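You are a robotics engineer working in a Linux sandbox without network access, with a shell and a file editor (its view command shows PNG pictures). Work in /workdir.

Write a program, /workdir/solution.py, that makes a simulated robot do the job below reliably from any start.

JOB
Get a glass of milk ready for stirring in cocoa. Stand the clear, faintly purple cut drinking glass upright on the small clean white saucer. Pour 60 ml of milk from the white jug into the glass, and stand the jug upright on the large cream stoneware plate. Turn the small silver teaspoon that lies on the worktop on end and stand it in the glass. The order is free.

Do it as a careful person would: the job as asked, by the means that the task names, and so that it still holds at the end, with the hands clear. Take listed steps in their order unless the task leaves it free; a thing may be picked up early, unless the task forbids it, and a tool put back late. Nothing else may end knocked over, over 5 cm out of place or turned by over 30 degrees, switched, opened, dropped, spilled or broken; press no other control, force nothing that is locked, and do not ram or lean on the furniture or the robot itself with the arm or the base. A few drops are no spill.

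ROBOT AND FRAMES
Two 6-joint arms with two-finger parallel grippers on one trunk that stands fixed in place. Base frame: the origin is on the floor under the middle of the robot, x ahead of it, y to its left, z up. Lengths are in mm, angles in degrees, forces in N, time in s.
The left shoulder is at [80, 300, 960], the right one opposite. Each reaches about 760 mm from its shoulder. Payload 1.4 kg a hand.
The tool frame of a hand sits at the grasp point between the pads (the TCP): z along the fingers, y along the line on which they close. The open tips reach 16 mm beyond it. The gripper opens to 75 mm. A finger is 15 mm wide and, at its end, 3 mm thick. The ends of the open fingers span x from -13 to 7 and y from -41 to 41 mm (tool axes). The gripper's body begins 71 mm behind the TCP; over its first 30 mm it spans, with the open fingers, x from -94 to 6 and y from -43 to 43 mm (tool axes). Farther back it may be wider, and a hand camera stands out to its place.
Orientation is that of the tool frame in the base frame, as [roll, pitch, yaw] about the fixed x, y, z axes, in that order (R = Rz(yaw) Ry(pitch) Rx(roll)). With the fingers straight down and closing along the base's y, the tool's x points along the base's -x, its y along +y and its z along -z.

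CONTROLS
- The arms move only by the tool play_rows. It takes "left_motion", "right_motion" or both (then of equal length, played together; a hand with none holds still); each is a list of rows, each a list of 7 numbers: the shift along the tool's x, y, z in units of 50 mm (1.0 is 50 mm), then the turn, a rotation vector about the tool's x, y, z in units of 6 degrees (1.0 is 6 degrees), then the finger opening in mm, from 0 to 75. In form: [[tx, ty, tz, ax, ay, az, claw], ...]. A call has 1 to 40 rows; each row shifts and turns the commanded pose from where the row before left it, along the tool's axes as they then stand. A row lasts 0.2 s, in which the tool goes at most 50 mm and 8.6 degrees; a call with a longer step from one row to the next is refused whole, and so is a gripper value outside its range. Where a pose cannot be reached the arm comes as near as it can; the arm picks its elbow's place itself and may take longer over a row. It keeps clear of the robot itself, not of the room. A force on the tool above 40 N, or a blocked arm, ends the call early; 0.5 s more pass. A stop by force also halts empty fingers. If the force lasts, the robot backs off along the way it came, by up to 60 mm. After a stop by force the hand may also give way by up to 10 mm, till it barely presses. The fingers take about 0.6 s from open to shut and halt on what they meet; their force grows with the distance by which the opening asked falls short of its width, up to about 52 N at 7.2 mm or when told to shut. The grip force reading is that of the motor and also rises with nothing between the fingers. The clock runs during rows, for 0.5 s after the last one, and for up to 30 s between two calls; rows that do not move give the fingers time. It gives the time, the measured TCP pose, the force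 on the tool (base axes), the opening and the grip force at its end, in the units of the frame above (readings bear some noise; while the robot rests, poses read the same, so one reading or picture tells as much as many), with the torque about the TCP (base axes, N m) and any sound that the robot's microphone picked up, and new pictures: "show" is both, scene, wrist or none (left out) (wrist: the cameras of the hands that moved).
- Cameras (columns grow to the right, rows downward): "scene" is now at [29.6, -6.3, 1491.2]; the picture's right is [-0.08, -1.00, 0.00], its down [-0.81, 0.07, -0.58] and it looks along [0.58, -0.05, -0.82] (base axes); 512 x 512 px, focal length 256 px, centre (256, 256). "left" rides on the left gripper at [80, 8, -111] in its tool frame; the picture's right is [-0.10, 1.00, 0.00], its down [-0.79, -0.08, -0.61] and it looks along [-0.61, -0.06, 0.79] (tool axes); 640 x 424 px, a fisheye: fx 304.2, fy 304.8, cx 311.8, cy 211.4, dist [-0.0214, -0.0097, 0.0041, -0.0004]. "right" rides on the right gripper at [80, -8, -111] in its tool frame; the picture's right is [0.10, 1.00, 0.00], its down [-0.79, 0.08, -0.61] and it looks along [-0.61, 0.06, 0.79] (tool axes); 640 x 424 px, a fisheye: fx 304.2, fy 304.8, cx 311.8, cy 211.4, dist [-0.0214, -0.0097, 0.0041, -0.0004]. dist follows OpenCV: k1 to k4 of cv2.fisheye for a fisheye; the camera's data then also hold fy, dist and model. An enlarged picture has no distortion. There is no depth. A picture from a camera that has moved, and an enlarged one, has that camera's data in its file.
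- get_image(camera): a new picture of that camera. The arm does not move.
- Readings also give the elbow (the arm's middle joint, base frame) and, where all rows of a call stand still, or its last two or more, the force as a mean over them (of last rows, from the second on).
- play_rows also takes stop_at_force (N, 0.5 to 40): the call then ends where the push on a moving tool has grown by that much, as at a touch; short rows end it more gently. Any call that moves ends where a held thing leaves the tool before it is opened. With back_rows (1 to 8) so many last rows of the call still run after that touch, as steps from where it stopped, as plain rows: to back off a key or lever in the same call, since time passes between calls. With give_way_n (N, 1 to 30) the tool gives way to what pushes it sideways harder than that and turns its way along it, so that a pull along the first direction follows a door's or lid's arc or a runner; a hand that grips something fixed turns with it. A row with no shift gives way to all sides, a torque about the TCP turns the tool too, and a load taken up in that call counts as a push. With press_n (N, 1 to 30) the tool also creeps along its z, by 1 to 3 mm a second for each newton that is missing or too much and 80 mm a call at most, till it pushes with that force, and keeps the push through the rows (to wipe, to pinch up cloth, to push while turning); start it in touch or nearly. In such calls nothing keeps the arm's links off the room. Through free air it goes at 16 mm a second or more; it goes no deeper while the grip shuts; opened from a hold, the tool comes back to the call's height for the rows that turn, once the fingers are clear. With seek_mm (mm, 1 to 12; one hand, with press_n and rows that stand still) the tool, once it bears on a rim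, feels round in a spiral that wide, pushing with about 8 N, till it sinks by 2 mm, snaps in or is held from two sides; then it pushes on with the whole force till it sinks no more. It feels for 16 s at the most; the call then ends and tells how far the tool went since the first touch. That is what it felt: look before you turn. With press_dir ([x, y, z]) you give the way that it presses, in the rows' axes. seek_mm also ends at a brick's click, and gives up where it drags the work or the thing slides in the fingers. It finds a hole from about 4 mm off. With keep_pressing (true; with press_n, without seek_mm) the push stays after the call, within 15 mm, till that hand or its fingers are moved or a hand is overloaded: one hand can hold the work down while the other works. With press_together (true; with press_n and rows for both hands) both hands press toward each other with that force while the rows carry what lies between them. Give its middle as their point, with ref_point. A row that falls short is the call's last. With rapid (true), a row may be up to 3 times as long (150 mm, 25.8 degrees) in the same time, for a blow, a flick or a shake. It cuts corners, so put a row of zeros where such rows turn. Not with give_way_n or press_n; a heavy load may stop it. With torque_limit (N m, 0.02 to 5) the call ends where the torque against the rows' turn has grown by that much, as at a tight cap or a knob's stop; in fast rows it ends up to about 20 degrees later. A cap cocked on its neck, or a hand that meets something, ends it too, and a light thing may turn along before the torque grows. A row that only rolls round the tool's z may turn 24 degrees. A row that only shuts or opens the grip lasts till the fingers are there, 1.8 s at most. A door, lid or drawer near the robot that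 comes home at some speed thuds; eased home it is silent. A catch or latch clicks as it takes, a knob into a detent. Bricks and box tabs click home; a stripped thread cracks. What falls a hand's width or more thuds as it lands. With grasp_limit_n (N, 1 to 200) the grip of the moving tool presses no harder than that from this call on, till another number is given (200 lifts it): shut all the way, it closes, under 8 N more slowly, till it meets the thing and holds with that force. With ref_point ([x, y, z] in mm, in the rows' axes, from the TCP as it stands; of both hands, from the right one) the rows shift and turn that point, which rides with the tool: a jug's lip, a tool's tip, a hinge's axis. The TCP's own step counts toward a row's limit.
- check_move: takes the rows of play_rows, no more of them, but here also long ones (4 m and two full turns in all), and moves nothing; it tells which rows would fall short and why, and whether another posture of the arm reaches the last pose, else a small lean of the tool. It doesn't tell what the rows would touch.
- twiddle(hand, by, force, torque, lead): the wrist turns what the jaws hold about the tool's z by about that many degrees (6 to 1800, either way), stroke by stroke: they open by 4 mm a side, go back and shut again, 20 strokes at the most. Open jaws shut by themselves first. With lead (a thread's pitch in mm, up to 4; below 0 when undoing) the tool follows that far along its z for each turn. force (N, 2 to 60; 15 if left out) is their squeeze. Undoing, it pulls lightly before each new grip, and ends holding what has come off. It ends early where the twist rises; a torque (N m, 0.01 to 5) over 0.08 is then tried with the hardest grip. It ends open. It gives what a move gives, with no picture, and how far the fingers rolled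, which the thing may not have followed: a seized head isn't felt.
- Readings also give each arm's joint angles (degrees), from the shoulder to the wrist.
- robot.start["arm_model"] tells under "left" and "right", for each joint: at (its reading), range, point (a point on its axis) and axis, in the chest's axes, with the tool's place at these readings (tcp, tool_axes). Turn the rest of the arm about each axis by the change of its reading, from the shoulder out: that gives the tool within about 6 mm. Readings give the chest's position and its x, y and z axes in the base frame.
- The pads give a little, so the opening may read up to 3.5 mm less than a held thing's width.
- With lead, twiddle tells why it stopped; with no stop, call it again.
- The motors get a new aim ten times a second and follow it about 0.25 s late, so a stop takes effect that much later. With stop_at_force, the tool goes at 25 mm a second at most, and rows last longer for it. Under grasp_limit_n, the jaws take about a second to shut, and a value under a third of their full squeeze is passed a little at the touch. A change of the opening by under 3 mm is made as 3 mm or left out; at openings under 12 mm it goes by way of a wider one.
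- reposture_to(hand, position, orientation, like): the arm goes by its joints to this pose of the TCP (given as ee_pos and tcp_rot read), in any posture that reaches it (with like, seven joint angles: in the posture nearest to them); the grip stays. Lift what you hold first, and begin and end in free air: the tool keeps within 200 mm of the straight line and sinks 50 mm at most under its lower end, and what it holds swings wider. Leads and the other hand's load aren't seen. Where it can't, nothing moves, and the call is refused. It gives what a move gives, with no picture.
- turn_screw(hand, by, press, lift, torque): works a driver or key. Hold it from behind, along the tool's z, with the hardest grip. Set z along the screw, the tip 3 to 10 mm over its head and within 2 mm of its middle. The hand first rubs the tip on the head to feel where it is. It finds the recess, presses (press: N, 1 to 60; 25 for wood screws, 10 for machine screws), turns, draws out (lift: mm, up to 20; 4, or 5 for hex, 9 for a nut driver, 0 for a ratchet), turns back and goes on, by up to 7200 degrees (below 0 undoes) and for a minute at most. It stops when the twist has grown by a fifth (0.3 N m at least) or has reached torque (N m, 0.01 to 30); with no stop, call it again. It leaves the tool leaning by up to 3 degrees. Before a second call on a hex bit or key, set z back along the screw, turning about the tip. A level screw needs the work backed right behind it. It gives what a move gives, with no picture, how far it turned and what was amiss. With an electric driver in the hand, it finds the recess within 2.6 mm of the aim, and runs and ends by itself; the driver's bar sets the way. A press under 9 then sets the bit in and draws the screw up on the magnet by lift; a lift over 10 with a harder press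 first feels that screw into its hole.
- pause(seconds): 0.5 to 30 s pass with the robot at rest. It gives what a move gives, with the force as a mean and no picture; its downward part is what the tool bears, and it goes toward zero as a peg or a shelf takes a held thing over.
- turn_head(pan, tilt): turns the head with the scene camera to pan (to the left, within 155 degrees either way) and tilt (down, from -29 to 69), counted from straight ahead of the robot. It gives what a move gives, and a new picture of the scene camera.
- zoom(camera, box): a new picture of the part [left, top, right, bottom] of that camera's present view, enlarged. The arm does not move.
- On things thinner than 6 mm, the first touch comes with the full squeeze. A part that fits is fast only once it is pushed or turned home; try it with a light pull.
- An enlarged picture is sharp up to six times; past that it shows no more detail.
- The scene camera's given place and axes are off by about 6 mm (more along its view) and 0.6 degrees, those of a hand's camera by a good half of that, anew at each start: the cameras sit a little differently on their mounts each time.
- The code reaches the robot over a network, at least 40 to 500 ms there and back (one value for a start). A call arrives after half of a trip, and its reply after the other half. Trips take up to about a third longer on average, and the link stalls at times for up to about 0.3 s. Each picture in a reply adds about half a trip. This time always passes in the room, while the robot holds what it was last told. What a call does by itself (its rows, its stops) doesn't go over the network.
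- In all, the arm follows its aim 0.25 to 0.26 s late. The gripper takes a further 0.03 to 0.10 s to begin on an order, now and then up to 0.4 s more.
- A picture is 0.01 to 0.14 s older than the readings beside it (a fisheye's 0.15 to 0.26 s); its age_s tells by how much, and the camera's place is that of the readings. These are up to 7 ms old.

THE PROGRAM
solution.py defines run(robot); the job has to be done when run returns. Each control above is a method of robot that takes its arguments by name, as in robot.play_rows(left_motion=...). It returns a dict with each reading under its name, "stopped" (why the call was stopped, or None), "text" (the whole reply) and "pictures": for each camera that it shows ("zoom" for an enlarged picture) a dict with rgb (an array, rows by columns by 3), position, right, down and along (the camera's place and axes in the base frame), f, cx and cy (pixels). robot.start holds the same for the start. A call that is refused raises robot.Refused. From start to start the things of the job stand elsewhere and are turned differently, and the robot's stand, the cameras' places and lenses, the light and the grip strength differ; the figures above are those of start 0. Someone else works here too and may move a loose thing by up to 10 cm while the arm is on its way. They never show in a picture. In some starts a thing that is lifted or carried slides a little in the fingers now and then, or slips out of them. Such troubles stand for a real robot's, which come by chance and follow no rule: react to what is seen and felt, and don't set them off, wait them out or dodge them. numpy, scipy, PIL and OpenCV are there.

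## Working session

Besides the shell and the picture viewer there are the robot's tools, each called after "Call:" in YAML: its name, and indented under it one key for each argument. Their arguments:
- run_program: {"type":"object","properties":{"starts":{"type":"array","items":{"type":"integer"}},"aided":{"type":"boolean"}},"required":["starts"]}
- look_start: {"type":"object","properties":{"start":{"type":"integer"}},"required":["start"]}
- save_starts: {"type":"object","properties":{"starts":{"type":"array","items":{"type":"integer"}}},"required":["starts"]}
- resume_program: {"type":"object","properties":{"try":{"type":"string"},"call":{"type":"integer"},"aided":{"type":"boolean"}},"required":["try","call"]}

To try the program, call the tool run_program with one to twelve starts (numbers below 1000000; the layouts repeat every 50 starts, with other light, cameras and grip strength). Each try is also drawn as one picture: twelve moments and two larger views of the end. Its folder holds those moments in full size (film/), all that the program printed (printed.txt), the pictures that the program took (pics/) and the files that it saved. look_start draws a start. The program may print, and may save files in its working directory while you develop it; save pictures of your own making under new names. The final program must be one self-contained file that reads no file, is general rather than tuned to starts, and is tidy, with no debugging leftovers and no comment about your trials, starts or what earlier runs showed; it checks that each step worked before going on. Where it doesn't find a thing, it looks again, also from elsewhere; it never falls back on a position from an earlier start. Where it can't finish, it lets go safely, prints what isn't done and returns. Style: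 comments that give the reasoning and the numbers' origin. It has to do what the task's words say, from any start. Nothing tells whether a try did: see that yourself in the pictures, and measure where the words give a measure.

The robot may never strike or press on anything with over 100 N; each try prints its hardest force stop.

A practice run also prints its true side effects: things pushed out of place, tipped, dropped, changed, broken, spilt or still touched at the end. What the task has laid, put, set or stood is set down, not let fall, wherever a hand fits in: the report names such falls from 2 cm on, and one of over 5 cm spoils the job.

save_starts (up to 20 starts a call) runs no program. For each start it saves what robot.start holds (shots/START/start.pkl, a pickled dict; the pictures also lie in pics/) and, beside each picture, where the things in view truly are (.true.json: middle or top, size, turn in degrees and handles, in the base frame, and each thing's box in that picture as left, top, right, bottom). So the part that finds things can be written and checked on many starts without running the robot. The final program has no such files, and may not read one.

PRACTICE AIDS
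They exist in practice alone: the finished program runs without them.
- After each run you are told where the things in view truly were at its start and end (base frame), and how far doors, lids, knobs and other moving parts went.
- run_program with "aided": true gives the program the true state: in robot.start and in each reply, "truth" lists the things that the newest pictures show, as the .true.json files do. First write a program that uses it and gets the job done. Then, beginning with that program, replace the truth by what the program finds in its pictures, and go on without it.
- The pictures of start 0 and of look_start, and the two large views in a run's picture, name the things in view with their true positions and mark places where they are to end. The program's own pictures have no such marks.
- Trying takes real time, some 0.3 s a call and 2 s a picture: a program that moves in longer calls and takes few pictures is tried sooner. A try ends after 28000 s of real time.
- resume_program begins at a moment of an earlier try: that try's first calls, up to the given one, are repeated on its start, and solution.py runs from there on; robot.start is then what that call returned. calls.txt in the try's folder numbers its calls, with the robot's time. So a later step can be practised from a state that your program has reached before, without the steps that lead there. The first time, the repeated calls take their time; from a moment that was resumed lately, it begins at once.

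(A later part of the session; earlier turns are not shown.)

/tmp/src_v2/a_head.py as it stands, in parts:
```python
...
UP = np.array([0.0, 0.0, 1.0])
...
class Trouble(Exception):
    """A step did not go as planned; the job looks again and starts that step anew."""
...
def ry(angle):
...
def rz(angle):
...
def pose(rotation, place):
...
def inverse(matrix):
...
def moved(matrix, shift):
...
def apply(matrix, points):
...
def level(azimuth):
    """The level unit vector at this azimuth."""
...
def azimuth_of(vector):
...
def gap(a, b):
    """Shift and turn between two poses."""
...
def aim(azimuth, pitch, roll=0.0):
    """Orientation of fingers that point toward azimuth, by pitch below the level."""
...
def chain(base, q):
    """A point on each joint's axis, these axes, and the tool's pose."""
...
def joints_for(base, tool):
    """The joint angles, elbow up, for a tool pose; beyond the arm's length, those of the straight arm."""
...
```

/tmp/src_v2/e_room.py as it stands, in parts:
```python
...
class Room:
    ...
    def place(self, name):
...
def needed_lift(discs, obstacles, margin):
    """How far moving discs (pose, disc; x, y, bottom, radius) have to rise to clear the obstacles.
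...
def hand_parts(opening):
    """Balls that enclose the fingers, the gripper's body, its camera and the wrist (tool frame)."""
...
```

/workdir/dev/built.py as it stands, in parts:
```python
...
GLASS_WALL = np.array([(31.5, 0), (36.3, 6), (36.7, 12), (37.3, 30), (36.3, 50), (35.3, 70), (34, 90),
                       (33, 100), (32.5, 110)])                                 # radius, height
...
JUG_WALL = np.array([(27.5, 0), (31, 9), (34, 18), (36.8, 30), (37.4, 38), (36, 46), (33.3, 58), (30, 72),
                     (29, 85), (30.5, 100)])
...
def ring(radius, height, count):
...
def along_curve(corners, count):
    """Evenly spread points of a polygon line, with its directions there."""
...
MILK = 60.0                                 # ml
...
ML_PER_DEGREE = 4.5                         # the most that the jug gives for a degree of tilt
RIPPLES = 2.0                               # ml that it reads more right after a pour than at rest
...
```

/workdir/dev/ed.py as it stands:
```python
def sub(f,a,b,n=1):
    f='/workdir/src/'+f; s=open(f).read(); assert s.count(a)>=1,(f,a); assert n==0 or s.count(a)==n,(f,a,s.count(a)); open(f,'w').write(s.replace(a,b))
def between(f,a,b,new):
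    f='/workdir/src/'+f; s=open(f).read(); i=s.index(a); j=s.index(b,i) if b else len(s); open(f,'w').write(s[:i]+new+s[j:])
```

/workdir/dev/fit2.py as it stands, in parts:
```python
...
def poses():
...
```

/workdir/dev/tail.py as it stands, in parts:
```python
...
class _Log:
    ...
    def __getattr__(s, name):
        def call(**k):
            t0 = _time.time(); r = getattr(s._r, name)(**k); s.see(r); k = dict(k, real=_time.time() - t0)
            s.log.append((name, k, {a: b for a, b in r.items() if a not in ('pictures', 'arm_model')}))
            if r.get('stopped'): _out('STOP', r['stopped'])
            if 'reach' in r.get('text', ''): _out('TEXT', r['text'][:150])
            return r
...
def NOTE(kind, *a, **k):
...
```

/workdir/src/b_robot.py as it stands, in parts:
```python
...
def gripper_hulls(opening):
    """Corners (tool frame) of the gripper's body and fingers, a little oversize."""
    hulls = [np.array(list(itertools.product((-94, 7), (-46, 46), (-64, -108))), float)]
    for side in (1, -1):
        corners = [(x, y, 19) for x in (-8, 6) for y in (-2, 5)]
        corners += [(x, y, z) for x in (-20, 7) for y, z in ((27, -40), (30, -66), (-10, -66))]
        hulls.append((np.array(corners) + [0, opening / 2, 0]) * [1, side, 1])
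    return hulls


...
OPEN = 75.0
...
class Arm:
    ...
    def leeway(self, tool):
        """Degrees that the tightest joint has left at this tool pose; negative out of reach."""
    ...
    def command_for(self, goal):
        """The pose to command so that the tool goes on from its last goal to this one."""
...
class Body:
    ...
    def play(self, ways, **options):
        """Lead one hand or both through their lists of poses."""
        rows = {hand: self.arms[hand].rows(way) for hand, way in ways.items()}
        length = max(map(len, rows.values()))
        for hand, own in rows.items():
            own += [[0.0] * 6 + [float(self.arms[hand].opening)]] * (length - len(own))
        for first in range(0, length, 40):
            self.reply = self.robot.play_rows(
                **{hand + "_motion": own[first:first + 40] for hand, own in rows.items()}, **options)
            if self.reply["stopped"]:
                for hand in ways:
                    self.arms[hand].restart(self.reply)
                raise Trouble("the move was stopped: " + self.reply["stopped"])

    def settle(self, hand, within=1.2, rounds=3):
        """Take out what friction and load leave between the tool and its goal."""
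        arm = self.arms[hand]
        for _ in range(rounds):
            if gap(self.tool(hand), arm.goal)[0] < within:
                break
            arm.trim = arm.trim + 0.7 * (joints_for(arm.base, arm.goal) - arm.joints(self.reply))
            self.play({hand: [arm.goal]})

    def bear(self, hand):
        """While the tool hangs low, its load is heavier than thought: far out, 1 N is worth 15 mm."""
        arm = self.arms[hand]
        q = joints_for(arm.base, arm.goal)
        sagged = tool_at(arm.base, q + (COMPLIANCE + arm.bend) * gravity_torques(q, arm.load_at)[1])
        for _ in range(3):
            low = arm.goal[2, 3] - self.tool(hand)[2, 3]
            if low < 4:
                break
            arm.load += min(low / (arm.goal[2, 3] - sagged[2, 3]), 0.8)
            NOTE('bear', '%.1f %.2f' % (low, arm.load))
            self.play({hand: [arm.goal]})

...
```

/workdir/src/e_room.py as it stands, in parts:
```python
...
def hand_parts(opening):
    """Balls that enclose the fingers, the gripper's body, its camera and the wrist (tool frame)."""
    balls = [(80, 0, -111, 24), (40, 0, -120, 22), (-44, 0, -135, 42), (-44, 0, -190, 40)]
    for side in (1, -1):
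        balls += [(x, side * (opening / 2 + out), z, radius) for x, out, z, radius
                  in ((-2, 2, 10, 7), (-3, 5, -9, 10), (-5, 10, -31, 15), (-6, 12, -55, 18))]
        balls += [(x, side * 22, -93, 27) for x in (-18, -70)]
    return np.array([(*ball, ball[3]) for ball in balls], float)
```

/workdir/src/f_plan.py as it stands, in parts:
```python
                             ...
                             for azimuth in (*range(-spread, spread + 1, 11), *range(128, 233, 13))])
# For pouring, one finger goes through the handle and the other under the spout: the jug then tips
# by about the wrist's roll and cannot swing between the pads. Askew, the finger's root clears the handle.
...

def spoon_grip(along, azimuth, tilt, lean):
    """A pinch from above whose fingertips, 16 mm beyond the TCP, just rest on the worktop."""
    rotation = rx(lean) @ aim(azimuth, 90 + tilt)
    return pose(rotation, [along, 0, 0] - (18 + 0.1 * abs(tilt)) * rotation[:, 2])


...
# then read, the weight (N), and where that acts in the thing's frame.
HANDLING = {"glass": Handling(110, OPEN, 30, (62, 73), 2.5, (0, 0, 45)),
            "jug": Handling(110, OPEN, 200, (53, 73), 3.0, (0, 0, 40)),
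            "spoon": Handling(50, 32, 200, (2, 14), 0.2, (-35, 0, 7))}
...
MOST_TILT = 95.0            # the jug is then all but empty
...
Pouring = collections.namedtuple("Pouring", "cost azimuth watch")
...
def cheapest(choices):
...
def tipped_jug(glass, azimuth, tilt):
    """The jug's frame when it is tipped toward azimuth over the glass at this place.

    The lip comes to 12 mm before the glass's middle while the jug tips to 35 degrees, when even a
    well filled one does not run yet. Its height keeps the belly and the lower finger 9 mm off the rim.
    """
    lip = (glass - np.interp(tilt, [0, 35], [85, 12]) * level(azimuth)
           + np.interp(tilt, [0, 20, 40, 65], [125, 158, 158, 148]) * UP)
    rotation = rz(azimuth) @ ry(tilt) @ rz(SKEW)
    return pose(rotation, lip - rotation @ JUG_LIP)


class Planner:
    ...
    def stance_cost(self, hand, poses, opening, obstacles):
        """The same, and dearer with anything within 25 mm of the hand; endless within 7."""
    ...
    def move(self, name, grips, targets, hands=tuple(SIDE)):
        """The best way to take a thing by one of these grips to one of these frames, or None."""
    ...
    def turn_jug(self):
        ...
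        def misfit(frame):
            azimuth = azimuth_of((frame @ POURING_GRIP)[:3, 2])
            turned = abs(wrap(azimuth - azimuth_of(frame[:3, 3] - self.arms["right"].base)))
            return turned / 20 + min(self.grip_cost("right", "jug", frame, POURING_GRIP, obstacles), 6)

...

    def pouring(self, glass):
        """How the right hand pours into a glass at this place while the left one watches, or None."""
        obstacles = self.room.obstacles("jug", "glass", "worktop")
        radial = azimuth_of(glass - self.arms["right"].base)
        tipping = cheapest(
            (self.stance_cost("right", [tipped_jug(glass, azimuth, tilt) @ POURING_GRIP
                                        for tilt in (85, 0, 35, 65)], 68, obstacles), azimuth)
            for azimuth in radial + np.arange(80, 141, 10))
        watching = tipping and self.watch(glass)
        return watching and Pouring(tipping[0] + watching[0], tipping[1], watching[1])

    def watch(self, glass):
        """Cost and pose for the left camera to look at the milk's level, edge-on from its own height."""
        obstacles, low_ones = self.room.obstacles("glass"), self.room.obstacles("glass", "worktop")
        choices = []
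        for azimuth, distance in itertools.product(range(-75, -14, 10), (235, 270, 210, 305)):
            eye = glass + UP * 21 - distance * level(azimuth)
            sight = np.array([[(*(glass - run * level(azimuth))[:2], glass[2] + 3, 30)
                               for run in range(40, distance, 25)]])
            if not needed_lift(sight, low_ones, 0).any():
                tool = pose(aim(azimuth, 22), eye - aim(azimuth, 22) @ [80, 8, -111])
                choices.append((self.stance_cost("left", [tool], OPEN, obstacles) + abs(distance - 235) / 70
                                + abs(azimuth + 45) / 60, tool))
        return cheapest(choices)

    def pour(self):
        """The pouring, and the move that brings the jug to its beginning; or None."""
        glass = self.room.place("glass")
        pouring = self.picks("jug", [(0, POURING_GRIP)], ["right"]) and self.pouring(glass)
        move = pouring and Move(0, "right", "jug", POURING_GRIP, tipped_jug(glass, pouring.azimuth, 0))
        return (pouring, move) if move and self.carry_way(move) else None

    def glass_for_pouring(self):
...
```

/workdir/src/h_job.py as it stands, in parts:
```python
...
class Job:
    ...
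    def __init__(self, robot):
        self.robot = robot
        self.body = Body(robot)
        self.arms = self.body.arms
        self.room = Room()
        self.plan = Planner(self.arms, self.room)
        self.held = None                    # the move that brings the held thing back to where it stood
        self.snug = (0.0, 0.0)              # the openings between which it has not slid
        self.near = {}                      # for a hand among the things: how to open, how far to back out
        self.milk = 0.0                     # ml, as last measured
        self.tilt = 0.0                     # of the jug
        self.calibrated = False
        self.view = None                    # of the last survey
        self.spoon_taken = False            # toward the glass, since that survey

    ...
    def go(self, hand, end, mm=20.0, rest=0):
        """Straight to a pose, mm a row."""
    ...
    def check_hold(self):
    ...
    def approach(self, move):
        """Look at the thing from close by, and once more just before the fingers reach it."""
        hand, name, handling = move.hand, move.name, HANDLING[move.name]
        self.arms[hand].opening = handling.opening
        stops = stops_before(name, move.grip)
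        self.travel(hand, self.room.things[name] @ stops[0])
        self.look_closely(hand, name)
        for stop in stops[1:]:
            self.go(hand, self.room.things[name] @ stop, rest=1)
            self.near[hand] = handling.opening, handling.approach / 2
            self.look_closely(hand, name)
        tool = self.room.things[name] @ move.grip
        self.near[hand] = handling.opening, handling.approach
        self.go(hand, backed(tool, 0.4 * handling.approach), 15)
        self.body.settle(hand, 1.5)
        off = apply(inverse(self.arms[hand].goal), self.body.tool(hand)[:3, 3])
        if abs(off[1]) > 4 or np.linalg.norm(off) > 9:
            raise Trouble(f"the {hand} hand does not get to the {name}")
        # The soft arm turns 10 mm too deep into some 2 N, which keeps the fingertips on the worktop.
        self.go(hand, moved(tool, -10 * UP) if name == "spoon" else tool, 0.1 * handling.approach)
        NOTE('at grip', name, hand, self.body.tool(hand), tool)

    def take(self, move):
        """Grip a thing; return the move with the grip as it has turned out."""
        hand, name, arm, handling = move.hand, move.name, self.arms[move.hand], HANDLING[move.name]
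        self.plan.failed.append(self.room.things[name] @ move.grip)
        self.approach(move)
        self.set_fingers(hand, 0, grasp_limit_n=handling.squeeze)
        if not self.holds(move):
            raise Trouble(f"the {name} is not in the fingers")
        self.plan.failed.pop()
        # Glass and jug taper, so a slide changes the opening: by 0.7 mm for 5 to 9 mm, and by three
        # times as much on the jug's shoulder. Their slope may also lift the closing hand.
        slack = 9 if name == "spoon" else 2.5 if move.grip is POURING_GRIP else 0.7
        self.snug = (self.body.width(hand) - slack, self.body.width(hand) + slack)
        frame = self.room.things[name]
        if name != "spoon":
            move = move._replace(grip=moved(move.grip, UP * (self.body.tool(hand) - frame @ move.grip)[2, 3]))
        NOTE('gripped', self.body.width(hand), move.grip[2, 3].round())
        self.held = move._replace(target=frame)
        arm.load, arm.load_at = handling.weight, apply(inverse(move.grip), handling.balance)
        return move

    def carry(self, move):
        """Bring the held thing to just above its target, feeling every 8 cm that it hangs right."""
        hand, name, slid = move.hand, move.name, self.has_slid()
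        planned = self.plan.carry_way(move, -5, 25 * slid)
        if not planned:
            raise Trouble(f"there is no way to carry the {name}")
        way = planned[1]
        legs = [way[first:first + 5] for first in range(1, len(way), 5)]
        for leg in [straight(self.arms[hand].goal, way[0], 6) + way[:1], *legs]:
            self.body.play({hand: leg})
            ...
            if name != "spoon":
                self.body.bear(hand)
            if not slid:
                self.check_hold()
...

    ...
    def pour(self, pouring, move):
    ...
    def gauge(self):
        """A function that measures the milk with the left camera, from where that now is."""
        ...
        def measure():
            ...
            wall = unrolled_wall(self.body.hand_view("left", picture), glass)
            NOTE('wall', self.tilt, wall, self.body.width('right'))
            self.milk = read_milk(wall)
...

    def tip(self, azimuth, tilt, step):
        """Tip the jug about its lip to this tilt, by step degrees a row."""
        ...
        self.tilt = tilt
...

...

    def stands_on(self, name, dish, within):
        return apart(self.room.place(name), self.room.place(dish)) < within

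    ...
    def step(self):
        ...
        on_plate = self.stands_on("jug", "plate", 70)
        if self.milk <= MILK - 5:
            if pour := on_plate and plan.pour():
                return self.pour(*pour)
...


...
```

```bash
cd /workdir && cat dev/t39.py; echo ------; cat dev/t38.py; echo -----; cat dev/t37.py; echo ----; cat dev/tp.py; echo ---; cat dev/res.py; echo ---; cat dev/lib.py; ls runs | tail -20
```

```text
from t38 import *
J=np.concatenate([ring(r,h,40) for r,h in along_curve(JUG_WALL,30)[0]])
TL=(0,10,20,30,40,50,60,70,80,90)
for az,p,z,sk in [(-45,38,87,0),(-45,48,76,0),(-45,48,76,-12),(-42,44,76,0),(-42,44,76,-15),(-38,40,74,0),(-38,40,74,-15),(-33,36,72,0),(-33,36,72,-15),(-33,36,72,-25),(-28,33,68,-15),(-28,33,68,-25)]:
    G=pose(aim(az,p),[0,0,z]); w=2*max(30.5,np.interp(z-7/np.cos(np.radians(p)),JUG_WALL[:,1],JUG_WALL[:,0])); H=np.concatenate(hand(w)); Ho=np.concatenate(hand(75))
    hc=min(cdist(apply(backed(G,b),Ho),hp).min()-4.7 for b in (0,5,10,20,30)); hs=cdist(apply(G,H),hp).min()-4.7
    hs_=[max(125,int(110+max(need(apply(F(t,h=110,sk=sk)@G,H),8),need(apply(F(t,h=110,sk=sk),J),10)))) for t in TL]
    best=[]
    for g in ([350,-170,900],[450,-170,900],[546,-140,900],[560,-60,900],[480,50,900]):
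        g=np.array(g,float); rad=azimuth_of(g-arm.base)
        best.append('%d@%d'%max((min(arm.leeway(F(t,g,rad+a,np.interp(t,TL,hs_),sk)@G) for t in (0,35,60,75,86)),a) for a in range(50,141,10)))
    print(az,p,z,sk,'w %.1f handle %.1f %.1f'%(w,hc,hs),hs_,*best)
------
from lib import *
from scipy.spatial import ConvexHull
rng=np.random.default_rng(0)
def fill(c,n=2500):
    h=ConvexHull(c); s=c[h.simplices[rng.integers(len(h.simplices),size=n)]]; w=rng.dirichlet([.5,.5,.5],n); return (s*w[...,None]).sum(1)
def hand(op):
    P=[fill(np.array(list(itertools.product((-94,6),(-43,43),(-71,-101))),float))]
    for side in(1,-1):
        c=[(x,y,16) for x in(-7,6) for y in(0,3)]+[(7,0,-68),(7,26,-45),(7,28,-68),(-20,26,-68),(-46,0,-44),(-46,6,-44),(-62,0,-68),(-62,12,-68),(-17,0,0)]
        P.append(fill((np.array(c)+[0,op/2,0])*[1,side,1]))
    P.append(fill(np.array(list(itertools.product((30,100),(-22,22),(-100,-135))),float)))
    return P
hp=along_curve(JUG_HANDLE,60)[0]
arm=Arm('right',pickle.load(open('../shots/0/start.pkl','rb')))
def F(t,g=np.zeros(3),a=0,h=128,sk=0):
    R=rz(a)@ry(t)@rz(sk); return pose(R,g+UP*h-np.interp(t,[0,35],[66,10])*level(a)-R@JUG_LIP)
def need(P,m):
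    r=np.maximum(np.hypot(P[:,0],P[:,1])-33.5,0); k=r<m
    return (110+np.sqrt(m*m-r[k]**2)-P[k,2]).max(initial=-99)
if __name__=='__main__':
  for az,p,z in [(-45,38,87),(-45,48,76),(-45,55,70),(-40,45,70),(-40,50,64),(-35,42,62),(-35,48,58),(-30,40,60),(-30,45,56),(-25,42,56),(-20,42,56),(-20,50,54)]:
    G=pose(aim(az,p),[0,0,z]); w=2*max(30.5,np.interp(z-7/np.cos(np.radians(p)),JUG_WALL[:,1],JUG_WALL[:,0])); H=np.concatenate(hand(w)); Ho=np.concatenate(hand(75))
    hc=min(cdist(apply(backed(G,b),Ho),hp).min()-4.7 for b in (0,5,10,20,30)); hs=cdist(apply(G,H),hp).min()-4.7
    palm=cdist(apply(G,hand(w)[0]),ring(30.5,100,60)).min()
    best=[]
    for g in ([350,-170,900],[450,-170,900],[540,-130,900],[480,50,900],[560,0,900]):
        g=np.array(g,float); rad=azimuth_of(g-arm.base)
        best.append('%d@%d'%max((min(arm.leeway(F(t,g,rad+a)@G) for t in (0,35,60,75,88)),a) for a in range(0,181,10)))
    print(az,p,z,'w %.1f handle %.1f %.1f palm %.0f'%(w,hc,hs,palm),'lip need',max(int(110+need(apply(F(t,h=110)@G,H),9)) for t in (35,50,65,80,92)),best)
-----
from lib import *
import re
for run in sys.argv[1:]:
    L,N=notes(run); T=open('../runs/%s/notes.txt'%run).read().split('\n')
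    W=[(int(l.split()[0]),float(l.split()[3])) for l in T if ' wall ' in l]; W=W[:[i for i in range(1,len(W)) if W[i][1]==0][0]]
    prev=None; out=None
    for i,tl in W[1:]:
        r=L[i-2][2]; q=np.array(r['right_joint angles'])
        if prev is not None and np.abs(q-prev).max()<1 and out is None and tl-ptl>2: out=(i,tl,r)
        prev=q; ptl=tl
    i,tl,r=out or (i,tl,r)
    A,B=read_pose(r,'right'),read_pose(r,'left'); a,b=hand_parts(68),hand_parts(75)
    D=cdist(apply(A,a[:,:3]),apply(B,b[:,:3]))-a[:,3:4]-b[:,3]; k=np.unravel_index(D.argmin(),D.shape)
    print(run,'STALL' if out else 'ok',tl,np.round(r['right_joint angles']),re.findall(r'z of: (.*)',r['text']),'gap %.0f'%D.min(),a[k[0],:3],b[k[1],:3],apply(inverse(B),apply(A,[-44,0,-135])).round())
    def balls(h,T,op):
        j=chain(np.array([60,300*SIDE[h],960.]),joints_for(np.array([60,300*SIDE[h],960.]),T))[0]; p=hand_parts(op)
        return np.r_[np.c_[apply(T,p[:,:3]),p[:,3]],np.c_[np.r_[np.linspace(j[2],j[3],6),j[4:5]],np.full(7,42)]]
    a,b=balls('right',A,68),balls('left',B,75); D=cdist(a[:,:3],b[:,:3])-a[:,3:]-b[:,3]; print('      whole %.0f'%D.min(),np.unravel_index(D.argmin(),D.shape))
----
# offline planning test on the known layouts
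from lib import *
import json,os
def layout(i):
    t={x['name']:x for x in json.load(open(f'/workdir/shots/{i}/pics/000_scene.true.json'))['things']}
    s=pickle.load(open(f'/workdir/shots/{i}/start.pkl','rb')); T={}
    for k,n in dict(glass='drinking glass',saucer='saucer',jug='milk jug',plate='large stoneware plate',spoon='teaspoon').items():
        c=np.array(t[n]['centre'][:2]+[900.]); y=t[n]['yaw'] if k in('jug','spoon') else 0
        if k=='jug': c=c-20*level(y); y=wrap(y+180)
        if k=='spoon': c=c+49*level(y)
        T[k]=pose(rz(y),c)
    return s,T
def clutter(p):
    C=[]
    for (x,y),r,h in (((175,562),45,130),((212,740),100,60),((167,110),50,60),((195,-60),45,130),((-50,900),30,50),((-50,980),30,50),((225,-265),100,100)):
        for d in grid(r,12):
            if np.hypot(d[0],d[1])<=r: C.append((p[0]+x+d[0],p[1]+y+d[1],900+h,8))
    for y in range(170,520,12): C.append((p[0]+268,p[1]+y,1040,8))
    return np.array(C,float)
def desc(m,R):
    F=R.things[m.name];b=np.array([60,300*SIDE[m.hand],0]);t0=F@m.grip;t1=m.target@m.grip
    f=lambda t:'%d/%d'%(wrap(azimuth_of(t[:3,2])-azimuth_of(t[:3,3]-b)),np.degrees(np.arcsin(-t[2,2])))
    return '%s%s[%.1f %s>%s @%d,%d]'%(m.name[0],m.hand[0].upper(),m.cost,f(t0),f(t1),*m.target[:2,3])
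def sim(i,rng=None):
    s,T=layout(i);R=Room();R.things=T;R.edge=T['plate'][0,3]-150+4;C=clutter(T['plate'][:3,3])
    if rng is not None:
        for _ in range(100):
            n=rng.choice(list(T)); old=T[n]; T[n]=moved(old,rng.uniform(50,100)*level(rng.uniform(0,360)))@pose(rz(rng.uniform(-30,30)*(n in('jug','spoon'))),0)
            R.clutter=C; e=R.edge; R.edge-=20+20*(n=='plate')
            ok=Planner({},R).spot_cost(n,T[n],50)<9; R.edge=e
            if ok: break
            T[n]=old
        o='%s>%d,%d '%(n,*T[n][:2,3])
    else: o=''
    R.set_clutter(C)
    P=Planner({h:Arm(h,s) for h in SIDE},R);poured=False;t=time.time()
    for a in P.arms.values():
        g=np.random.default_rng(i);a.offset=g.normal(0,1,6)*[.3,.3,.3,3,2.5,3];t0=pose(aim(0,90),[420,a.read_base[1],TOP]);q=joints_for(a.read_base,t0);a.base=t0[:3,3]-tool_at(np.zeros(3),q+a.misreading(q))[:3,3]
    on=lambda n,d,r:apart(R.place(n),R.place(d))<r
    for step in range(9):
        if not poured:
            p=on('jug','plate',70) and P.pour()
            if p:
                o+='POUR[%.1f %.1f az%d w%d] '%(p[0].cost,p[1].cost,p[0].azimuth,azimuth_of(p[0].watch[:3,2]));poured=True;continue
            if not on('jug','plate',70) or not P.picks('jug',[(0,POURING_GRIP)],['right']): m=P.turn_jug() or P.fetch_jug()
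            else: m=P.glass_for_pouring() or P.shift_spoon()
        elif not R.spoon_in_glass: m=P.spoon_to_glass(P.picks('spoon',STANDING_GRIPS,SIDE)) or P.shift_spoon()
        elif not on('glass','saucer',10): m=P.move('glass',GLASS_GRIPS,P.saucer_places())
        else: return o+'OK %.0fs'%(time.time()-t)
        if not m: return o+'FAIL'
        o+=desc(m,R)+' '
        if m.name=='spoon' and m.target[2,3]>920: R.spoon_in_glass=True;del R.things['spoon']
        else: R.things[m.name]=m.target if m.name!='glass' else pose(np.eye(3),m.target[:3,3])
    return o+'LOOP'
if __name__=='__main__':
    a,b=int(sys.argv[1]),int(sys.argv[2])
    for i in range(a,b): print(i,sim(i%40,np.random.default_rng(i) if i>=40 else None),flush=True)
---

def restore(robot, run):
    import pickle
    L, N = pickle.load(open('/workdir/runs/%s/log.pkl' % run, 'rb'))
    j = Job(robot) if 'scene' in robot.start.get('pictures', {}) else None
    if j is None:
        robot.start = dict(robot.start, pictures=robot.get_image(camera='scene')['pictures']); j = Job(robot)
    i, cal = [(i, k) for i, kind, a, k in N if kind == 'cal'][-1]
    for h, m in j.arms.items():
        m.offset, m.bend, m.mount, m.base = cal[h]; m.restart(robot.start)
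    v = [k['view'] for n, kind, a, k in N if kind == 'view' and n > i][0]
    j.body.head_error = inverse(camera_pose(j.body.head_picture)) @ v['camera']
    j.calibrated = True
    for h in SIDE: j.body.resync(h)
    return j
---
import sys,pickle,glob,time,types,numpy as np,cv2
src=''.join(open(f).read() for f in sorted(glob.glob('/workdir/src/[a-z]_*.py')))
import os
if open('/workdir/dev/built.py').read()!=src: open('/tmp/b%d'%os.getpid(),'w').write(src); os.system('cp /tmp/b%d /workdir/dev/.b%d; mv /workdir/dev/.b%d /workdir/dev/built.py'%((os.getpid(),)*3))
import built as S
from built import *
np.set_printoptions(precision=2,suppress=True,linewidth=170)
class Replay:
    def __init__(s,L): s.L=L; s.start=L[0][2]
def load(run):
    return pickle.load(open('/workdir/runs/'+run+'/log.pkl','rb'))
def truth(r,name):
    for t in r.get('truth',[]):
        if t['name']==name: return t
def setup(run):
    L=load(run); b=Body(Replay(L)); c,b.head_error=pickle.load(open('/workdir/runs/'+run+'/cal.pkl','rb'))
    for h,a in b.arms.items(): a.offset,a.bend,a.mount,a.base=c[h]
    b.head_picture=[r for n,k,r in L if n=='turn_head'][0]['pictures']['scene']
    d=pickle.load(open('/workdir/runs/'+run+'/scene.pkl','rb'))
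    hv=View(dict(rgb=d['rgb'],f=d['focal'][0],cx=d['centre'][0]+.5,cy=d['centre'][1]+.5),camera_pose(b.head_picture)@b.head_error)
    T={}
    for n,k,r in L:
        for t in r.get('truth',[]): T.setdefault(t['name'],t)
    G={}
    for k,n in dict(glass='drinking glass',saucer='saucer',jug='milk jug',plate='large stoneware plate',spoon='teaspoon').items():
        t=T[n]; c=np.array(t['centre'][:2]+[900.]); y=t['yaw']
        if k=='jug': c=c-20*level(y); y=wrap(y+180)
        G[k]=(c,y)
    return L,b,hv,G
RUNS=['014_start23']+['015_start%d'%i for i in (2,4,7,8,11,18,24,28,36,38)]
def crop(v,n,F,size=300,span=None,pts=True):
    e,pl,bu,fu=LOOKS[n](apply(inverse(F),v.eye),True); e=np.concatenate([e,fu]); P=v.pixels(apply(F,e[:,0])); lo,hi=P.min(0),P.max(0); c=(lo+hi)/2; s=size/((hi-lo).max()*1.25) if span is None else size/span
    M=np.array([[s,0,size/2-s*c[0]],[0,s,size/2-s*c[1]]]); im=cv2.warpAffine(v.rgb[...,::-1].copy(),M,(size,size),flags=cv2.INTER_CUBIC)
    if pts:
        for p in (P-c)*s+size/2: cv2.circle(im,(int(round(p[0])),int(round(p[1]))),1,(0,255,0),-1)
    return im
def sheet(ims,cols,name='a'):
    while len(ims)%cols: ims.append(ims[0]*0)
    cv2.imwrite('/workdir/v/'+name+'.png',np.vstack([np.hstack(ims[i:i+cols]) for i in range(0,len(ims),cols)]))
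def notes(run): return pickle.load(open(glob.glob('/workdir/runs/'+run+'*/log.pkl')[0] if '_start' not in run else '/workdir/runs/'+run+'/log.pkl','rb'))
def asview(d):
    v=View.__new__(View); v.__dict__.update(d); return v
def overlay(v,n,F,col=(0,255,0),im=None):
    im=v.rgb[...,::-1].copy() if im is None else im
    e,pl,bu,fu=LOOKS[n](apply(inverse(F),v.eye),True); e=np.concatenate([e,fu])
    for p in v.pixels(apply(F,e[:,0])): cv2.circle(im,(int(round(p[0])),int(round(p[1]))),1,col,-1)
    return im
019_start10
019_start13
019_start17
019_start2
019_start20
019_start24
019_start3
019_start5
019_start8
020_start0
021_start0
022_start0
023_start0
023_start17
023_start19
023_start24
023_start29
023_start3
023_start5
023_start8
```

```bash
cd /workdir/dev && cp -r ../src /tmp/src_v3 && cat > e1.py <<'EOF'
from ed import *
sub('a_head.py', """        corners += [(x, y, z) for x in (-20, 7) for y, z in ((27, -40), (30, -66), (-10, -66))]
""", """        corners += [(x, y, z) for x in (-20, 7) for y, z in ((27, -40), (30, -66), (-10, -66))]
        corners += [(x, y, z) for x, z in ((-19, 0), (-64, -66)) for y in (-2, 6)]      # the fin
""")
sub('e_room.py', '''    """Balls that enclose the fingers, the gripper's body, its camera and the wrist (tool frame)."""''',
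 '''    """Balls that enclose the fingers with their fins, the gripper's body, its camera and the wrist."""''')
sub('e_room.py', """                  in ((-2, 2, 10, 7), (-3, 5, -9, 10), (-5, 10, -31, 15), (-6, 12, -55, 18))]""",
"""                  in ((-2, 2, 10, 7), (-3, 5, -9, 10), (-5, 10, -31, 15), (-6, 12, -55, 18),
                      (-20, 3, -22, 10), (-35, 5, -45, 14), (-60, 4, -62, 12))]""")
open('/workdir/src/e_room.py','a').write('''

def arm_balls(arm, tools, opening):
    """Balls (x, y, z, radius) around the hand and the forearm at each of these poses."""
    parts, balls = hand_parts(opening), []
    for tool in tools:
        joints = chain(arm.base, joints_for(arm.base, tool))[0]
        balls += [np.column_stack([apply(tool, parts[:, :3]), parts[:, 3]]),
                  np.insert(np.linspace(joints[2], joints[3], 6), 3, 42, axis=1)]
    return np.concatenate(balls)
''')
between('f_plan.py', '# For pouring, one finger', '\n\ndef spoon_grip', '''# For pouring, the fingers pass just over the handle and reach down to the shoulder. Each then bears
# on both shoulder and rim, 35 mm apart, so the tipped jug cannot swing between the pads.
POURING_GRIP = pose(aim(-38, 40), [0, 0, 74])
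SKEW = -15.0        # the jug tips a little to the side of its spout, which suits the wrist's range
''')
sub('f_plan.py', '''(62, 73), 2.5,''', '''(62, 73), 2.8,''')
sub('f_plan.py', '''(53, 73), 3.0,''', '''(53, 69), 3.4,''')
between('f_plan.py', '    The lip comes to 12 mm', '    rotation = rz(azimuth) @ ry(tilt)', '''    The lip comes to 10 mm before the glass's middle while the jug tips to 35 degrees, when even a
    well filled one does not run yet. Its height keeps the belly and the lower finger 10 mm off the rim.
    """
    lip = (glass - np.interp(tilt, [0, 35], [80, 10]) * level(azimuth)
           + np.interp(tilt, [0, 25, 40, 55, 75], [125, 155, 155, 140, 130]) * UP)
''')
between('f_plan.py', '    def pouring(self, glass):', '    def pour(self):', '''    def pouring(self, glass):
        """How the right hand pours into a glass at this place while the left one watches, or None."""
        obstacles = self.room.obstacles("jug", "glass", "worktop")
        radial = azimuth_of(glass - self.arms["right"].base)
        choices = []
        for azimuth in radial + np.arange(60, 121, 10):
            tools = [tipped_jug(glass, azimuth, tilt) @ POURING_GRIP for tilt in (MOST_TILT, 0, 35, 65)]
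            choices.append((self.stance_cost("right", tools, 64, obstacles), azimuth, tools))
        tipping = cheapest(choices)
        watching = tipping and self.watch(glass, arm_balls(self.arms["right"], tipping[2], 64))
        return watching and Pouring(tipping[0] + watching[0], tipping[1], watching[1])

    def watch(self, glass, other_arm):
        """Cost and pose for the left camera to look at the milk's level, edge-on from its own height.

        The robot halts an arm that comes within about 20 mm of the other one; twice that is kept.
        """
        obstacles, low_ones = self.room.obstacles("glass"), self.room.obstacles("glass", "worktop")
        choices = []
        for azimuth, distance in itertools.product(range(-85, -14, 10), range(235, 341, 35)):
            eye = glass + UP * 21 - distance * level(azimuth)
            sight = np.array([[(*(glass - run * level(azimuth))[:2], glass[2] + 3, 30)
                               for run in range(40, distance, 25)]])
            tool = pose(aim(azimuth, 22), eye - aim(azimuth, 22) @ [80, 8, -111])
            balls = arm_balls(self.arms["left"], [tool], OPEN)
            space = (cdist(balls[:, :3], other_arm[:, :3]) - balls[:, 3:] - other_arm[:, 3]).min()
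            if space > 40 and not needed_lift(sight, low_ones, 0).any():
                choices.append((self.stance_cost("left", [tool], OPEN, obstacles) + max(0, 60 - space) / 10
                                + (distance - 235) / 70 + abs(azimuth + 45) / 60, tool))
        return cheapest(choices)

''')
sub('f_plan.py', '''self.arms["right"].base)))
            return turned / 20''', '''self.arms["right"].base) - 10))
            return turned / 20''')
sub('b_robot.py', '''                raise Trouble("the move was stopped: " + self.reply["stopped"])
''', '''                raise Trouble("the move was stopped: " + self.reply["stopped"])
        # An arm that cannot follow says nothing, and takes the next rows from where it has got to.
        # Sag and friction alone leave it well within these bounds.
        for hand in ways:
            arm = self.arms[hand]
            shift, angle = gap(self.tool(hand), arm.goal)
            if shift > 12 or angle > 3: NOTE('off', hand, '%.0f %.1f' % (shift, angle))
            if shift > 32 or angle > 7:
                arm.command = arm.command_for(self.tool(hand))
                raise Trouble(f"the {hand} arm has not followed")
''')
sub('b_robot.py', '''    def bear(self, hand):
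        """While the tool hangs low, its load is heavier than thought: far out, 1 N is worth 15 mm."""''','''    def bear(self, hand, most):
        """While the tool hangs low, its load is heavier than thought: far out, 1 N is worth 15 mm."""''')
sub('b_robot.py', '''            if low < 4:
                break
            arm.load += min(low / (arm.goal[2, 3] - sagged[2, 3]), 0.8)''','''            if low < 4 or arm.load >= most:
                break
            arm.load = min(arm.load + low / (arm.goal[2, 3] - sagged[2, 3]), arm.load + 0.8, most)''')
sub('h_job.py', 'self.body.bear(hand)', 'self.body.bear(hand, HANDLING[name].weight + 1.6)')
sub('h_job.py', '''        self.tilt = 0.0                     # of the jug
''', '''        self.dry_pours = 0                  # that ended with the jug tipped fully and milk still missing
''')
sub('h_job.py', '''        self.go(hand, moved(tool, -10 * UP) if name == "spoon" else tool, 0.1 * handling.approach)
''', '''        self.go(hand, moved(tool, -10 * UP) if name == "spoon" else tool, 0.1 * handling.approach)
        if name != "spoon":
            self.body.settle(hand, 2.5, 1)
''')
between('h_job.py', '        # Glass and jug taper', '        self.snug = (self.body', '''        # Glass and jug taper, so a slide changes the opening: by 0.7 mm for 5 to 9 mm, and by twice
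        # as much on the jug's shoulder. Their slope may also lift the closing hand.
        slack = 9 if name == "spoon" else 1.4 if move.grip is POURING_GRIP else 0.7
''')
sub('h_job.py', "NOTE('wall', self.tilt, wall,", "NOTE('wall', self.jug_tilt(), wall,")
between('h_job.py', '    def tip(self', '    def stands_on', '''    def jug_tilt(self):
        return math.degrees(math.acos(min(1.0, (self.arms["right"].goal @ inverse(self.held.grip))[2, 2])))

    def tip(self, azimuth, tilt, step):
        """Tip the jug about its lip to this tilt, by step degrees a row."""
        tilts = np.linspace(self.jug_tilt(), tilt, int(abs(tilt - self.jug_tilt()) / step) + 2)[1:]
        self.body.play({"right": [tipped_jug(self.room.place("glass"), azimuth, each) @ self.held.grip
                                  for each in tilts]})

    def fill(self, azimuth):
        """Tip the jug a little at a time, each time by less than the missing milk calls for.

        What runs out at a tilt is what the jug cannot hold there, so the flow ends by itself.
        """
        measure, reached = self.gauge(), 40.0
        measure()
        while self.milk < MILK - 3 and reached < MOST_TILT:
            try:
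                for tilt in (20, 35):
                    self.tip(azimuth, tilt, 3)
                    self.body.bear("right", HANDLING["jug"].weight + 1.6)
                    self.check_hold()
                self.body.settle("right", 2)
                self.tip(azimuth, reached, 3)
                while self.milk < MILK + RIPPLES - 1 and reached < MOST_TILT:
                    self.check_hold()
                    reached += np.clip(0.75 * (MILK + RIPPLES - self.milk) / ML_PER_DEGREE, 0.5, 4)
                    self.tip(azimuth, min(reached, MOST_TILT), 1.5)
                    self.robot.pause(seconds=2.5)
                    measure()
            finally:
                self.tip(azimuth, 0, 4)
            measure()
        self.dry_pours += self.milk < MILK - 3

''')
sub('h_job.py', '''        if self.milk <= MILK - 5:
            if pour''', '''        if self.milk <= MILK - 5 and self.dry_pours < 2:
            if pour''')
EOF
python e1.py && cat > t40.py <<'EOF'
from t38 import *
J=np.concatenate([ring(r,h,60) for r,h in along_curve(JUG_WALL,40)[0]])
Gl=np.concatenate([ring(r,h,90) for r,h in along_curve(GLASS_WALL,40)[0]]+[ring(32.5,110,90),ring(29,110,90)])
for dz in (0,5):
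  G=moved(POURING_GRIP,UP*dz); H=np.concatenate(hand(63))
  print([ (t,int(cdist(apply(tipped_jug(np.zeros(3),0,t)@G,H),Gl).min()),int(cdist(apply(tipped_jug(np.zeros(3),0,t),J),Gl).min())) for t in (0,5,10,15,20,25,30,35,40,45,50,55,60,65,70,75,80,90,100)])
print('lowest of hand',[int(apply(tipped_jug(np.zeros(3),0,t)@G,H)[:,2].min()) for t in range(0,101,20)])
for g in ([350,-170,900],[450,-170,900],[546,-140,900],[560,-60,900],[480,50,900]):
    g=np.array(g,float); rad=azimuth_of(g-arm.base)
    print(g,[ '%d@%d'%max((min(arm.leeway(tipped_jug(g,rad+a,t)@POURING_GRIP) for t in (0,35,60,75,mt)),a) for a in range(50,141,10)) for mt in (85,95,100,105)])
EOF
python t40.py; grep -h -B1 milk ../runs/02[0-2]_start0/notes.txt ../runs/019_start{3,5,8}/notes.txt | grep -v '^--' | paste - - | awk '{print $4,$9,$5}' | tr '\n' ';' | cut -c1-2500
```

```text
63 0.0 68.1;67 0.0 68.1;71 43.3 67.9;74 56.6 67.9;0 54.8 67.9;0.0 54.0 75.0;0.0 56.2 75.0;0.0 0.0 61.1;39.0 0.0 61.1;43.0 0.0 61.1;47.0 0.0 61.1;51.0 0.0 61.1;55.0 0.0 61.1;59.0 0.0 61.1;63.0 0.0 61.1;67.0 0.0 61.1;71.0 27.8 61.1;75.0 44.8 60.9;77.53833333333333 52.2 60.9;78.84333333333332 57.4 60.9;79.34333333333332 61.1 60.9;0 57.0 60.9;0.0 0.0 61.1;39.0 0.0 61.1;43.0 0.0 61.1;47.0 0.0 61.1;51.0 0.0 61.1;55.0 0.0 61.1;59.0 0.0 61.1;63.0 0.0 61.1;67.0 0.0 61.1;71.0 35.2 61.1;75.0 48.5 61.1;76.92166666666665 55.1 61.1;77.7333333333333 56.2 61.1;78.35999999999996 61.8 61.1;0 57.7 61.1;Traceback (most recent call last):
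  File "/workdir/dev/e1.py", line 2, in <module>
    sub('a_head.py', """        corners += [(x, y, z) for x in (-20, 7) for y, z in ((27, -40), (30, -66), (-10, -66))]
    ~~~^^^^^^^^^^^^^^^^^^^^^^^^^^^^^^^^^^^^^^^^^^^^^^^^^^^^^^^^^^^^^^^^^^^^^^^^^^^^^^^^^^^^^^^^^^^^^^^^^^^^^^^^^^^^^^^^
    """, """        corners += [(x, y, z) for x in (-20, 7) for y, z in ((27, -40), (30, -66), (-10, -66))]
    ^^^^^^^^^^^^^^^^^^^^^^^^^^^^^^^^^^^^^^^^^^^^^^^^^^^^^^^^^^^^^^^^^^^^^^^^^^^^^^^^^^^^^^^^^^^^^^^^^^^^^^^
            corners += [(x, y, z) for x, z in ((-19, 0), (-64, -66)) for y in (-2, 6)]      # the fin
            ^^^^^^^^^^^^^^^^^^^^^^^^^^^^^^^^^^^^^^^^^^^^^^^^^^^^^^^^^^^^^^^^^^^^^^^^^^^^^^^^^^^^^^^^^
    """)
    ^^^^
  File "/workdir/dev/ed.py", line 2, in sub
    f='/workdir/src/'+f; s=open(f).read(); assert s.count(a)>=1,(f,a); assert n==0 or s.count(a)==n,(f,a,s.count(a)); open(f,'w').write(s.replace(a,b))
                                                  ^^^^^^^^^^^^^
AssertionError: ('/workdir/src/a_head.py', '        corners += [(x, y, z) for x in (-20, 7) for y, z in ((27, -40), (30, -66), (-10, -66))]\n')
python3.13: can't open file '/workdir/dev/t40.py': [Errno 2] No such file or directory
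```

```bash
cd /workdir/dev && grep -n "def gripper_hulls" ../src/*.py && sed -i "0,/sub('a_head.py'/s//sub('b_robot.py'/" e1.py && python e1.py ; cat > t40.py <<'EOF'
from t38 import *
J=np.concatenate([ring(r,h,60) for r,h in along_curve(JUG_WALL,40)[0]])
Gl=np.concatenate([ring(r,h,90) for r,h in along_curve(GLASS_WALL,40)[0]]+[ring(32.5,110,90),ring(29,110,90)])
for dz in (0,5):
  G=moved(POURING_GRIP,UP*dz); H=np.concatenate(hand(63))
  print([ (t,int(cdist(apply(tipped_jug(np.zeros(3),0,t)@G,H),Gl).min()),int(cdist(apply(tipped_jug(np.zeros(3),0,t),J),Gl).min())) for t in (0,5,10,15,20,25,30,35,40,45,50,55,60,65,70,75,80,90,100)])
print('lowest of hand',[int(apply(tipped_jug(np.zeros(3),0,t)@G,H)[:,2].min()) for t in range(0,101,20)])
for g in ([350,-170,900],[450,-170,900],[546,-140,900],[560,-60,900],[480,50,900]):
    g=np.array(g,float); rad=azimuth_of(g-arm.base)
    print(g,[ '%d@%d'%max((min(arm.leeway(tipped_jug(g,rad+a,t)@POURING_GRIP) for t in (0,35,60,75,mt)),a) for a in range(50,141,10)) for mt in (85,95,100,105)])
EOF
python t40.py
```

```text
../src/b_robot.py:12:def gripper_hulls(opening):
[(0, 46, 43), (5, 39, 38), (10, 33, 34), (15, 26, 30), (20, 21, 24), (25, 20, 19), (30, 17, 13), (35, 16, 8), (40, 19, 12), (45, 16, 14), (50, 14, 15), (55, 12, 15), (60, 12, 17), (65, 13, 18), (70, 13, 18), (75, 13, 19), (80, 16, 21), (90, 19, 26), (100, 20, 27)]
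[(0, 46, 43), (5, 39, 38), (10, 32, 34), (15, 26, 30), (20, 22, 24), (25, 22, 19), (30, 20, 13), (35, 19, 8), (40, 21, 12), (45, 19, 14), (50, 16, 15), (55, 13, 15), (60, 13, 17), (65, 13, 18), (70, 13, 18), (75, 12, 19), (80, 15, 21), (90, 18, 26), (100, 19, 27)]
lowest of hand [89, 116, 129, 122, 123, 111]
[ 350. -170.  900.] ['32@90', '26@90', '22@100', '22@100']
[ 450. -170.  900.] ['39@90', '30@90', '26@90', '22@90']
[ 546. -140.  900.] ['34@80', '33@90', '29@90', '24@90']
[560. -60. 900.] ['23@80', '23@80', '23@80', '22@90']
[480.  50. 900.] ['28@80', '27@90', '27@90', '23@90']
```

```bash
cd /workdir/dev && cat > e2.py <<'EOF'
from ed import *
sub('f_plan.py','[0, 35], [80, 10]','[0, 40], [80, 10]')
sub('f_plan.py','tips to 35 degrees','tips to 40 degrees')
sub('f_plan.py','(MOST_TILT, 0, 35, 65)','(MOST_TILT, 0, 40, 65)')
sub('h_job.py','for tilt in (20, 35):','for tilt in (20, 40):')
sub('h_job.py','self.gauge(), 40.0','self.gauge(), 44.0')
s=open('tail.py').read()
s=s.replace("            t0 = _time.time(); r = getattr","            if len(s.log) > 560: raise SystemExit('dev abort')\n            t0 = _time.time(); r = getattr")
open('tail.py','w').write(s)
EOF
python e2.py; python t40.py | head -2; cat par.sh; (python tp.py 0 20 > /tmp/tpa & python tp.py 20 40 > /tmp/tpb; wait; cat /tmp/tpa /tmp/tpb) | sed -E 's/ @[-0-9,]+//g; s/ [-0-9]+\/[0-9]+>[-0-9]+\/[0-9]+//g' | cut -c1-150
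```

```text
[(0, 46, 43), (5, 40, 40), (10, 35, 37), (15, 29, 33), (20, 25, 29), (25, 24, 25), (30, 21, 20), (35, 19, 16), (40, 19, 12), (45, 16, 14), (50, 14, 15), (55, 12, 15), (60, 12, 17), (65, 13, 18), (70, 13, 18), (75, 13, 19), (80, 16, 21), (90, 19, 26), (100, 20, 27)]
[(0, 46, 43), (5, 40, 40), (10, 34, 37), (15, 29, 33), (20, 26, 29), (25, 26, 25), (30, 23, 20), (35, 22, 16), (40, 21, 12), (45, 19, 14), (50, 16, 15), (55, 13, 15), (60, 13, 17), (65, 13, 18), (70, 13, 18), (75, 12, 19), (80, 15, 21), (90, 18, 26), (100, 19, 27)]
#!/bin/bash
s=$1; shift
OMP_NUM_THREADS=1 python $s 0 "$@" > /tmp/o0 2>&1 &  OMP_NUM_THREADS=1 python $s 1 "$@" > /tmp/o1 2>&1; wait; cat /tmp/o0 /tmp/o1
0 jR[3.9] gR[7.2] POUR[1.7 0.0 az90 w-35] sL[5.4] sL[4.5] sL[4.3] sL[4.5] sL[4.3] sL[4.5] LOOP
1 jR[3.8] gL[3.9] POUR[1.2 0.0 az116 w-65] sL[0.6] gL[3.1] OK 2s
2 FAIL
3 jR[6.7] gL[2.3] POUR[0.8 0.0 az121 w-65] sL[6.2] sL[1.1] gL[4.4] OK 4s
4 jR[3.9] gL[3.5] POUR[0.8 0.0 az121 w-65] sL[4.4] sL[0.5] gL[3.1] OK 5s
5 jR[6.1] gL[3.6] POUR[0.9 0.0 az118 w-65] sL[0.7] gL[3.1] OK 3s
6 jR[16.6] jR[5.2] gL[3.4] POUR[0.8 0.0 az120 w-65] sL[5.2] sL[0.9] gL[3.0] OK 4s
7 jR[4.0] gL[3.8] POUR[1.1 0.0 az118 w-65] sL[1.6] gL[3.0] OK 2s
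8 jR[14.9] jR[5.6] gL[3.5] POUR[1.3 0.0 az107 w-65] sL[8.1] sL[1.8] gR[5.0] OK 3s
9 jR[16.3] jR[5.3] gL[3.7] POUR[1.3 0.0 az112 w-65] sL[3.8] gL[3.0] OK 2s
10 jR[4.0] gL[3.8] POUR[1.6 0.0 az99 w-14] sL[7.0] sL[1.4] gL[3.8] OK 3s
11 jR[4.9] gR[2.9] POUR[1.6 0.0 az93 w-14] sL[4.8] sL[2.2] gR[3.0] OK 3s
12 jR[3.8] gL[3.7] POUR[1.0 0.0 az117 w-65] sL[1.1] gL[3.1] OK 2s
13 jR[4.2] gL[3.3] POUR[1.1 0.0 az117 w-65] sL[1.4] gL[3.0] OK 2s
14 jR[3.9] gL[3.0] POUR[0.8 0.0 az124 w-65] sL[6.8] sL[2.0] gL[3.1] OK 4s
15 jR[6.6] gL[2.5] POUR[0.8 0.0 az121 w-65] sL[1.3] gL[3.1] OK 4s
16 jR[3.9] gL[3.7] POUR[0.8 0.0 az124 w-65] sL[0.9] gL[3.0] OK 3s
17 jR[7.3] gL[4.0] POUR[1.4 0.0 az106 w-65] sL[8.0] sL[1.6] gL[3.1] OK 4s
18 jR[6.4] gL[4.0] POUR[1.0 0.0 az118 w-65] sL[1.3] gL[3.0] OK 3s
19 jR[6.2] gL[4.0] POUR[1.6 0.0 az102 w-45] sL[7.2] sL[1.7] gL[3.0] OK 2s
20 jR[3.9] gL[3.6] POUR[1.0 0.0 az89 w-14] sL[5.5] sL[1.3] gR[3.0] OK 4s
21 jR[6.0] gL[2.3] POUR[0.8 0.0 az128 w-55] sL[2.2] gL[3.1] OK 3s
22 jR[5.8] gL[3.0] POUR[0.8 0.0 az128 w-55] sL[0.8] gL[3.1] OK 2s
23 jR[4.0] gL[2.2] POUR[0.8 0.0 az133 w-55] sL[6.4] sL[1.5] gL[3.1] OK 3s
24 jR[4.7] gL[4.9] POUR[1.1 0.0 az90 w-14] sL[8.8] sL[1.5] gR[3.1] OK 3s
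25 jR[3.9] gL[2.4] POUR[0.8 0.0 az128 w-55] sL[2.5] gL[3.0] OK 3s
26 jR[6.4] gL[3.4] POUR[0.8 0.0 az123 w-65] sL[0.7] gL[3.0] OK 3s
27 jR[6.4] gL[3.4] POUR[0.8 0.0 az119 w-65] sL[6.4] sL[1.1] gL[3.1] OK 4s
28 jR[4.3] gL[3.7] POUR[1.7 0.0 az116 w-35] sL[2.3] gL[3.1] OK 3s
29 jR[16.8] jR[4.9] gL[3.9] POUR[1.3 0.0 az113 w-65] sL[0.9] gL[3.0] OK 2s
30 jR[4.4] gL[2.7] POUR[0.8 0.0 az125 w-65] sL[4.6] sL[1.0] gL[3.0] OK 4s
31 jR[6.1] gL[2.5] POUR[0.8 0.0 az121 w-65] sL[1.8] gL[3.0] OK 3s
32 jR[15.7] jR[5.7] gL[4.6] POUR[1.6 0.0 az101 w-45] sL[6.7] sL[1.3] gL[3.4] OK 4s
33 jR[4.4] gL[2.5] POUR[0.9 0.0 az119 w-65] sL[0.8] gL[3.0] OK 3s
34 jR[4.2] gL[2.6] POUR[1.3 0.0 az106 w-65] sL[1.3] gL[4.8] OK 3s
35 jR[3.9] gL[3.5] POUR[1.3 0.0 az113 w-65] sL[5.2] sL[0.7] gL[3.2] OK 4s
36 jR[3.8] gL[3.4] POUR[0.8 0.0 az120 w-65] sL[0.7] gL[3.1] OK 4s
37 jR[4.0] gL[3.2] POUR[0.9 0.0 az119 w-65] sL[4.7] sL[0.7] gL[3.1] OK 3s
38 jR[6.1] gL[3.7] POUR[1.3 0.0 az109 w-65] sL[0.6] gL[3.0] OK 3s
39 jR[15.2] jR[5.3] gL[3.1] POUR[1.3 0.0 az109 w-65] sL[1.6] gL[3.8] OK 3s
```

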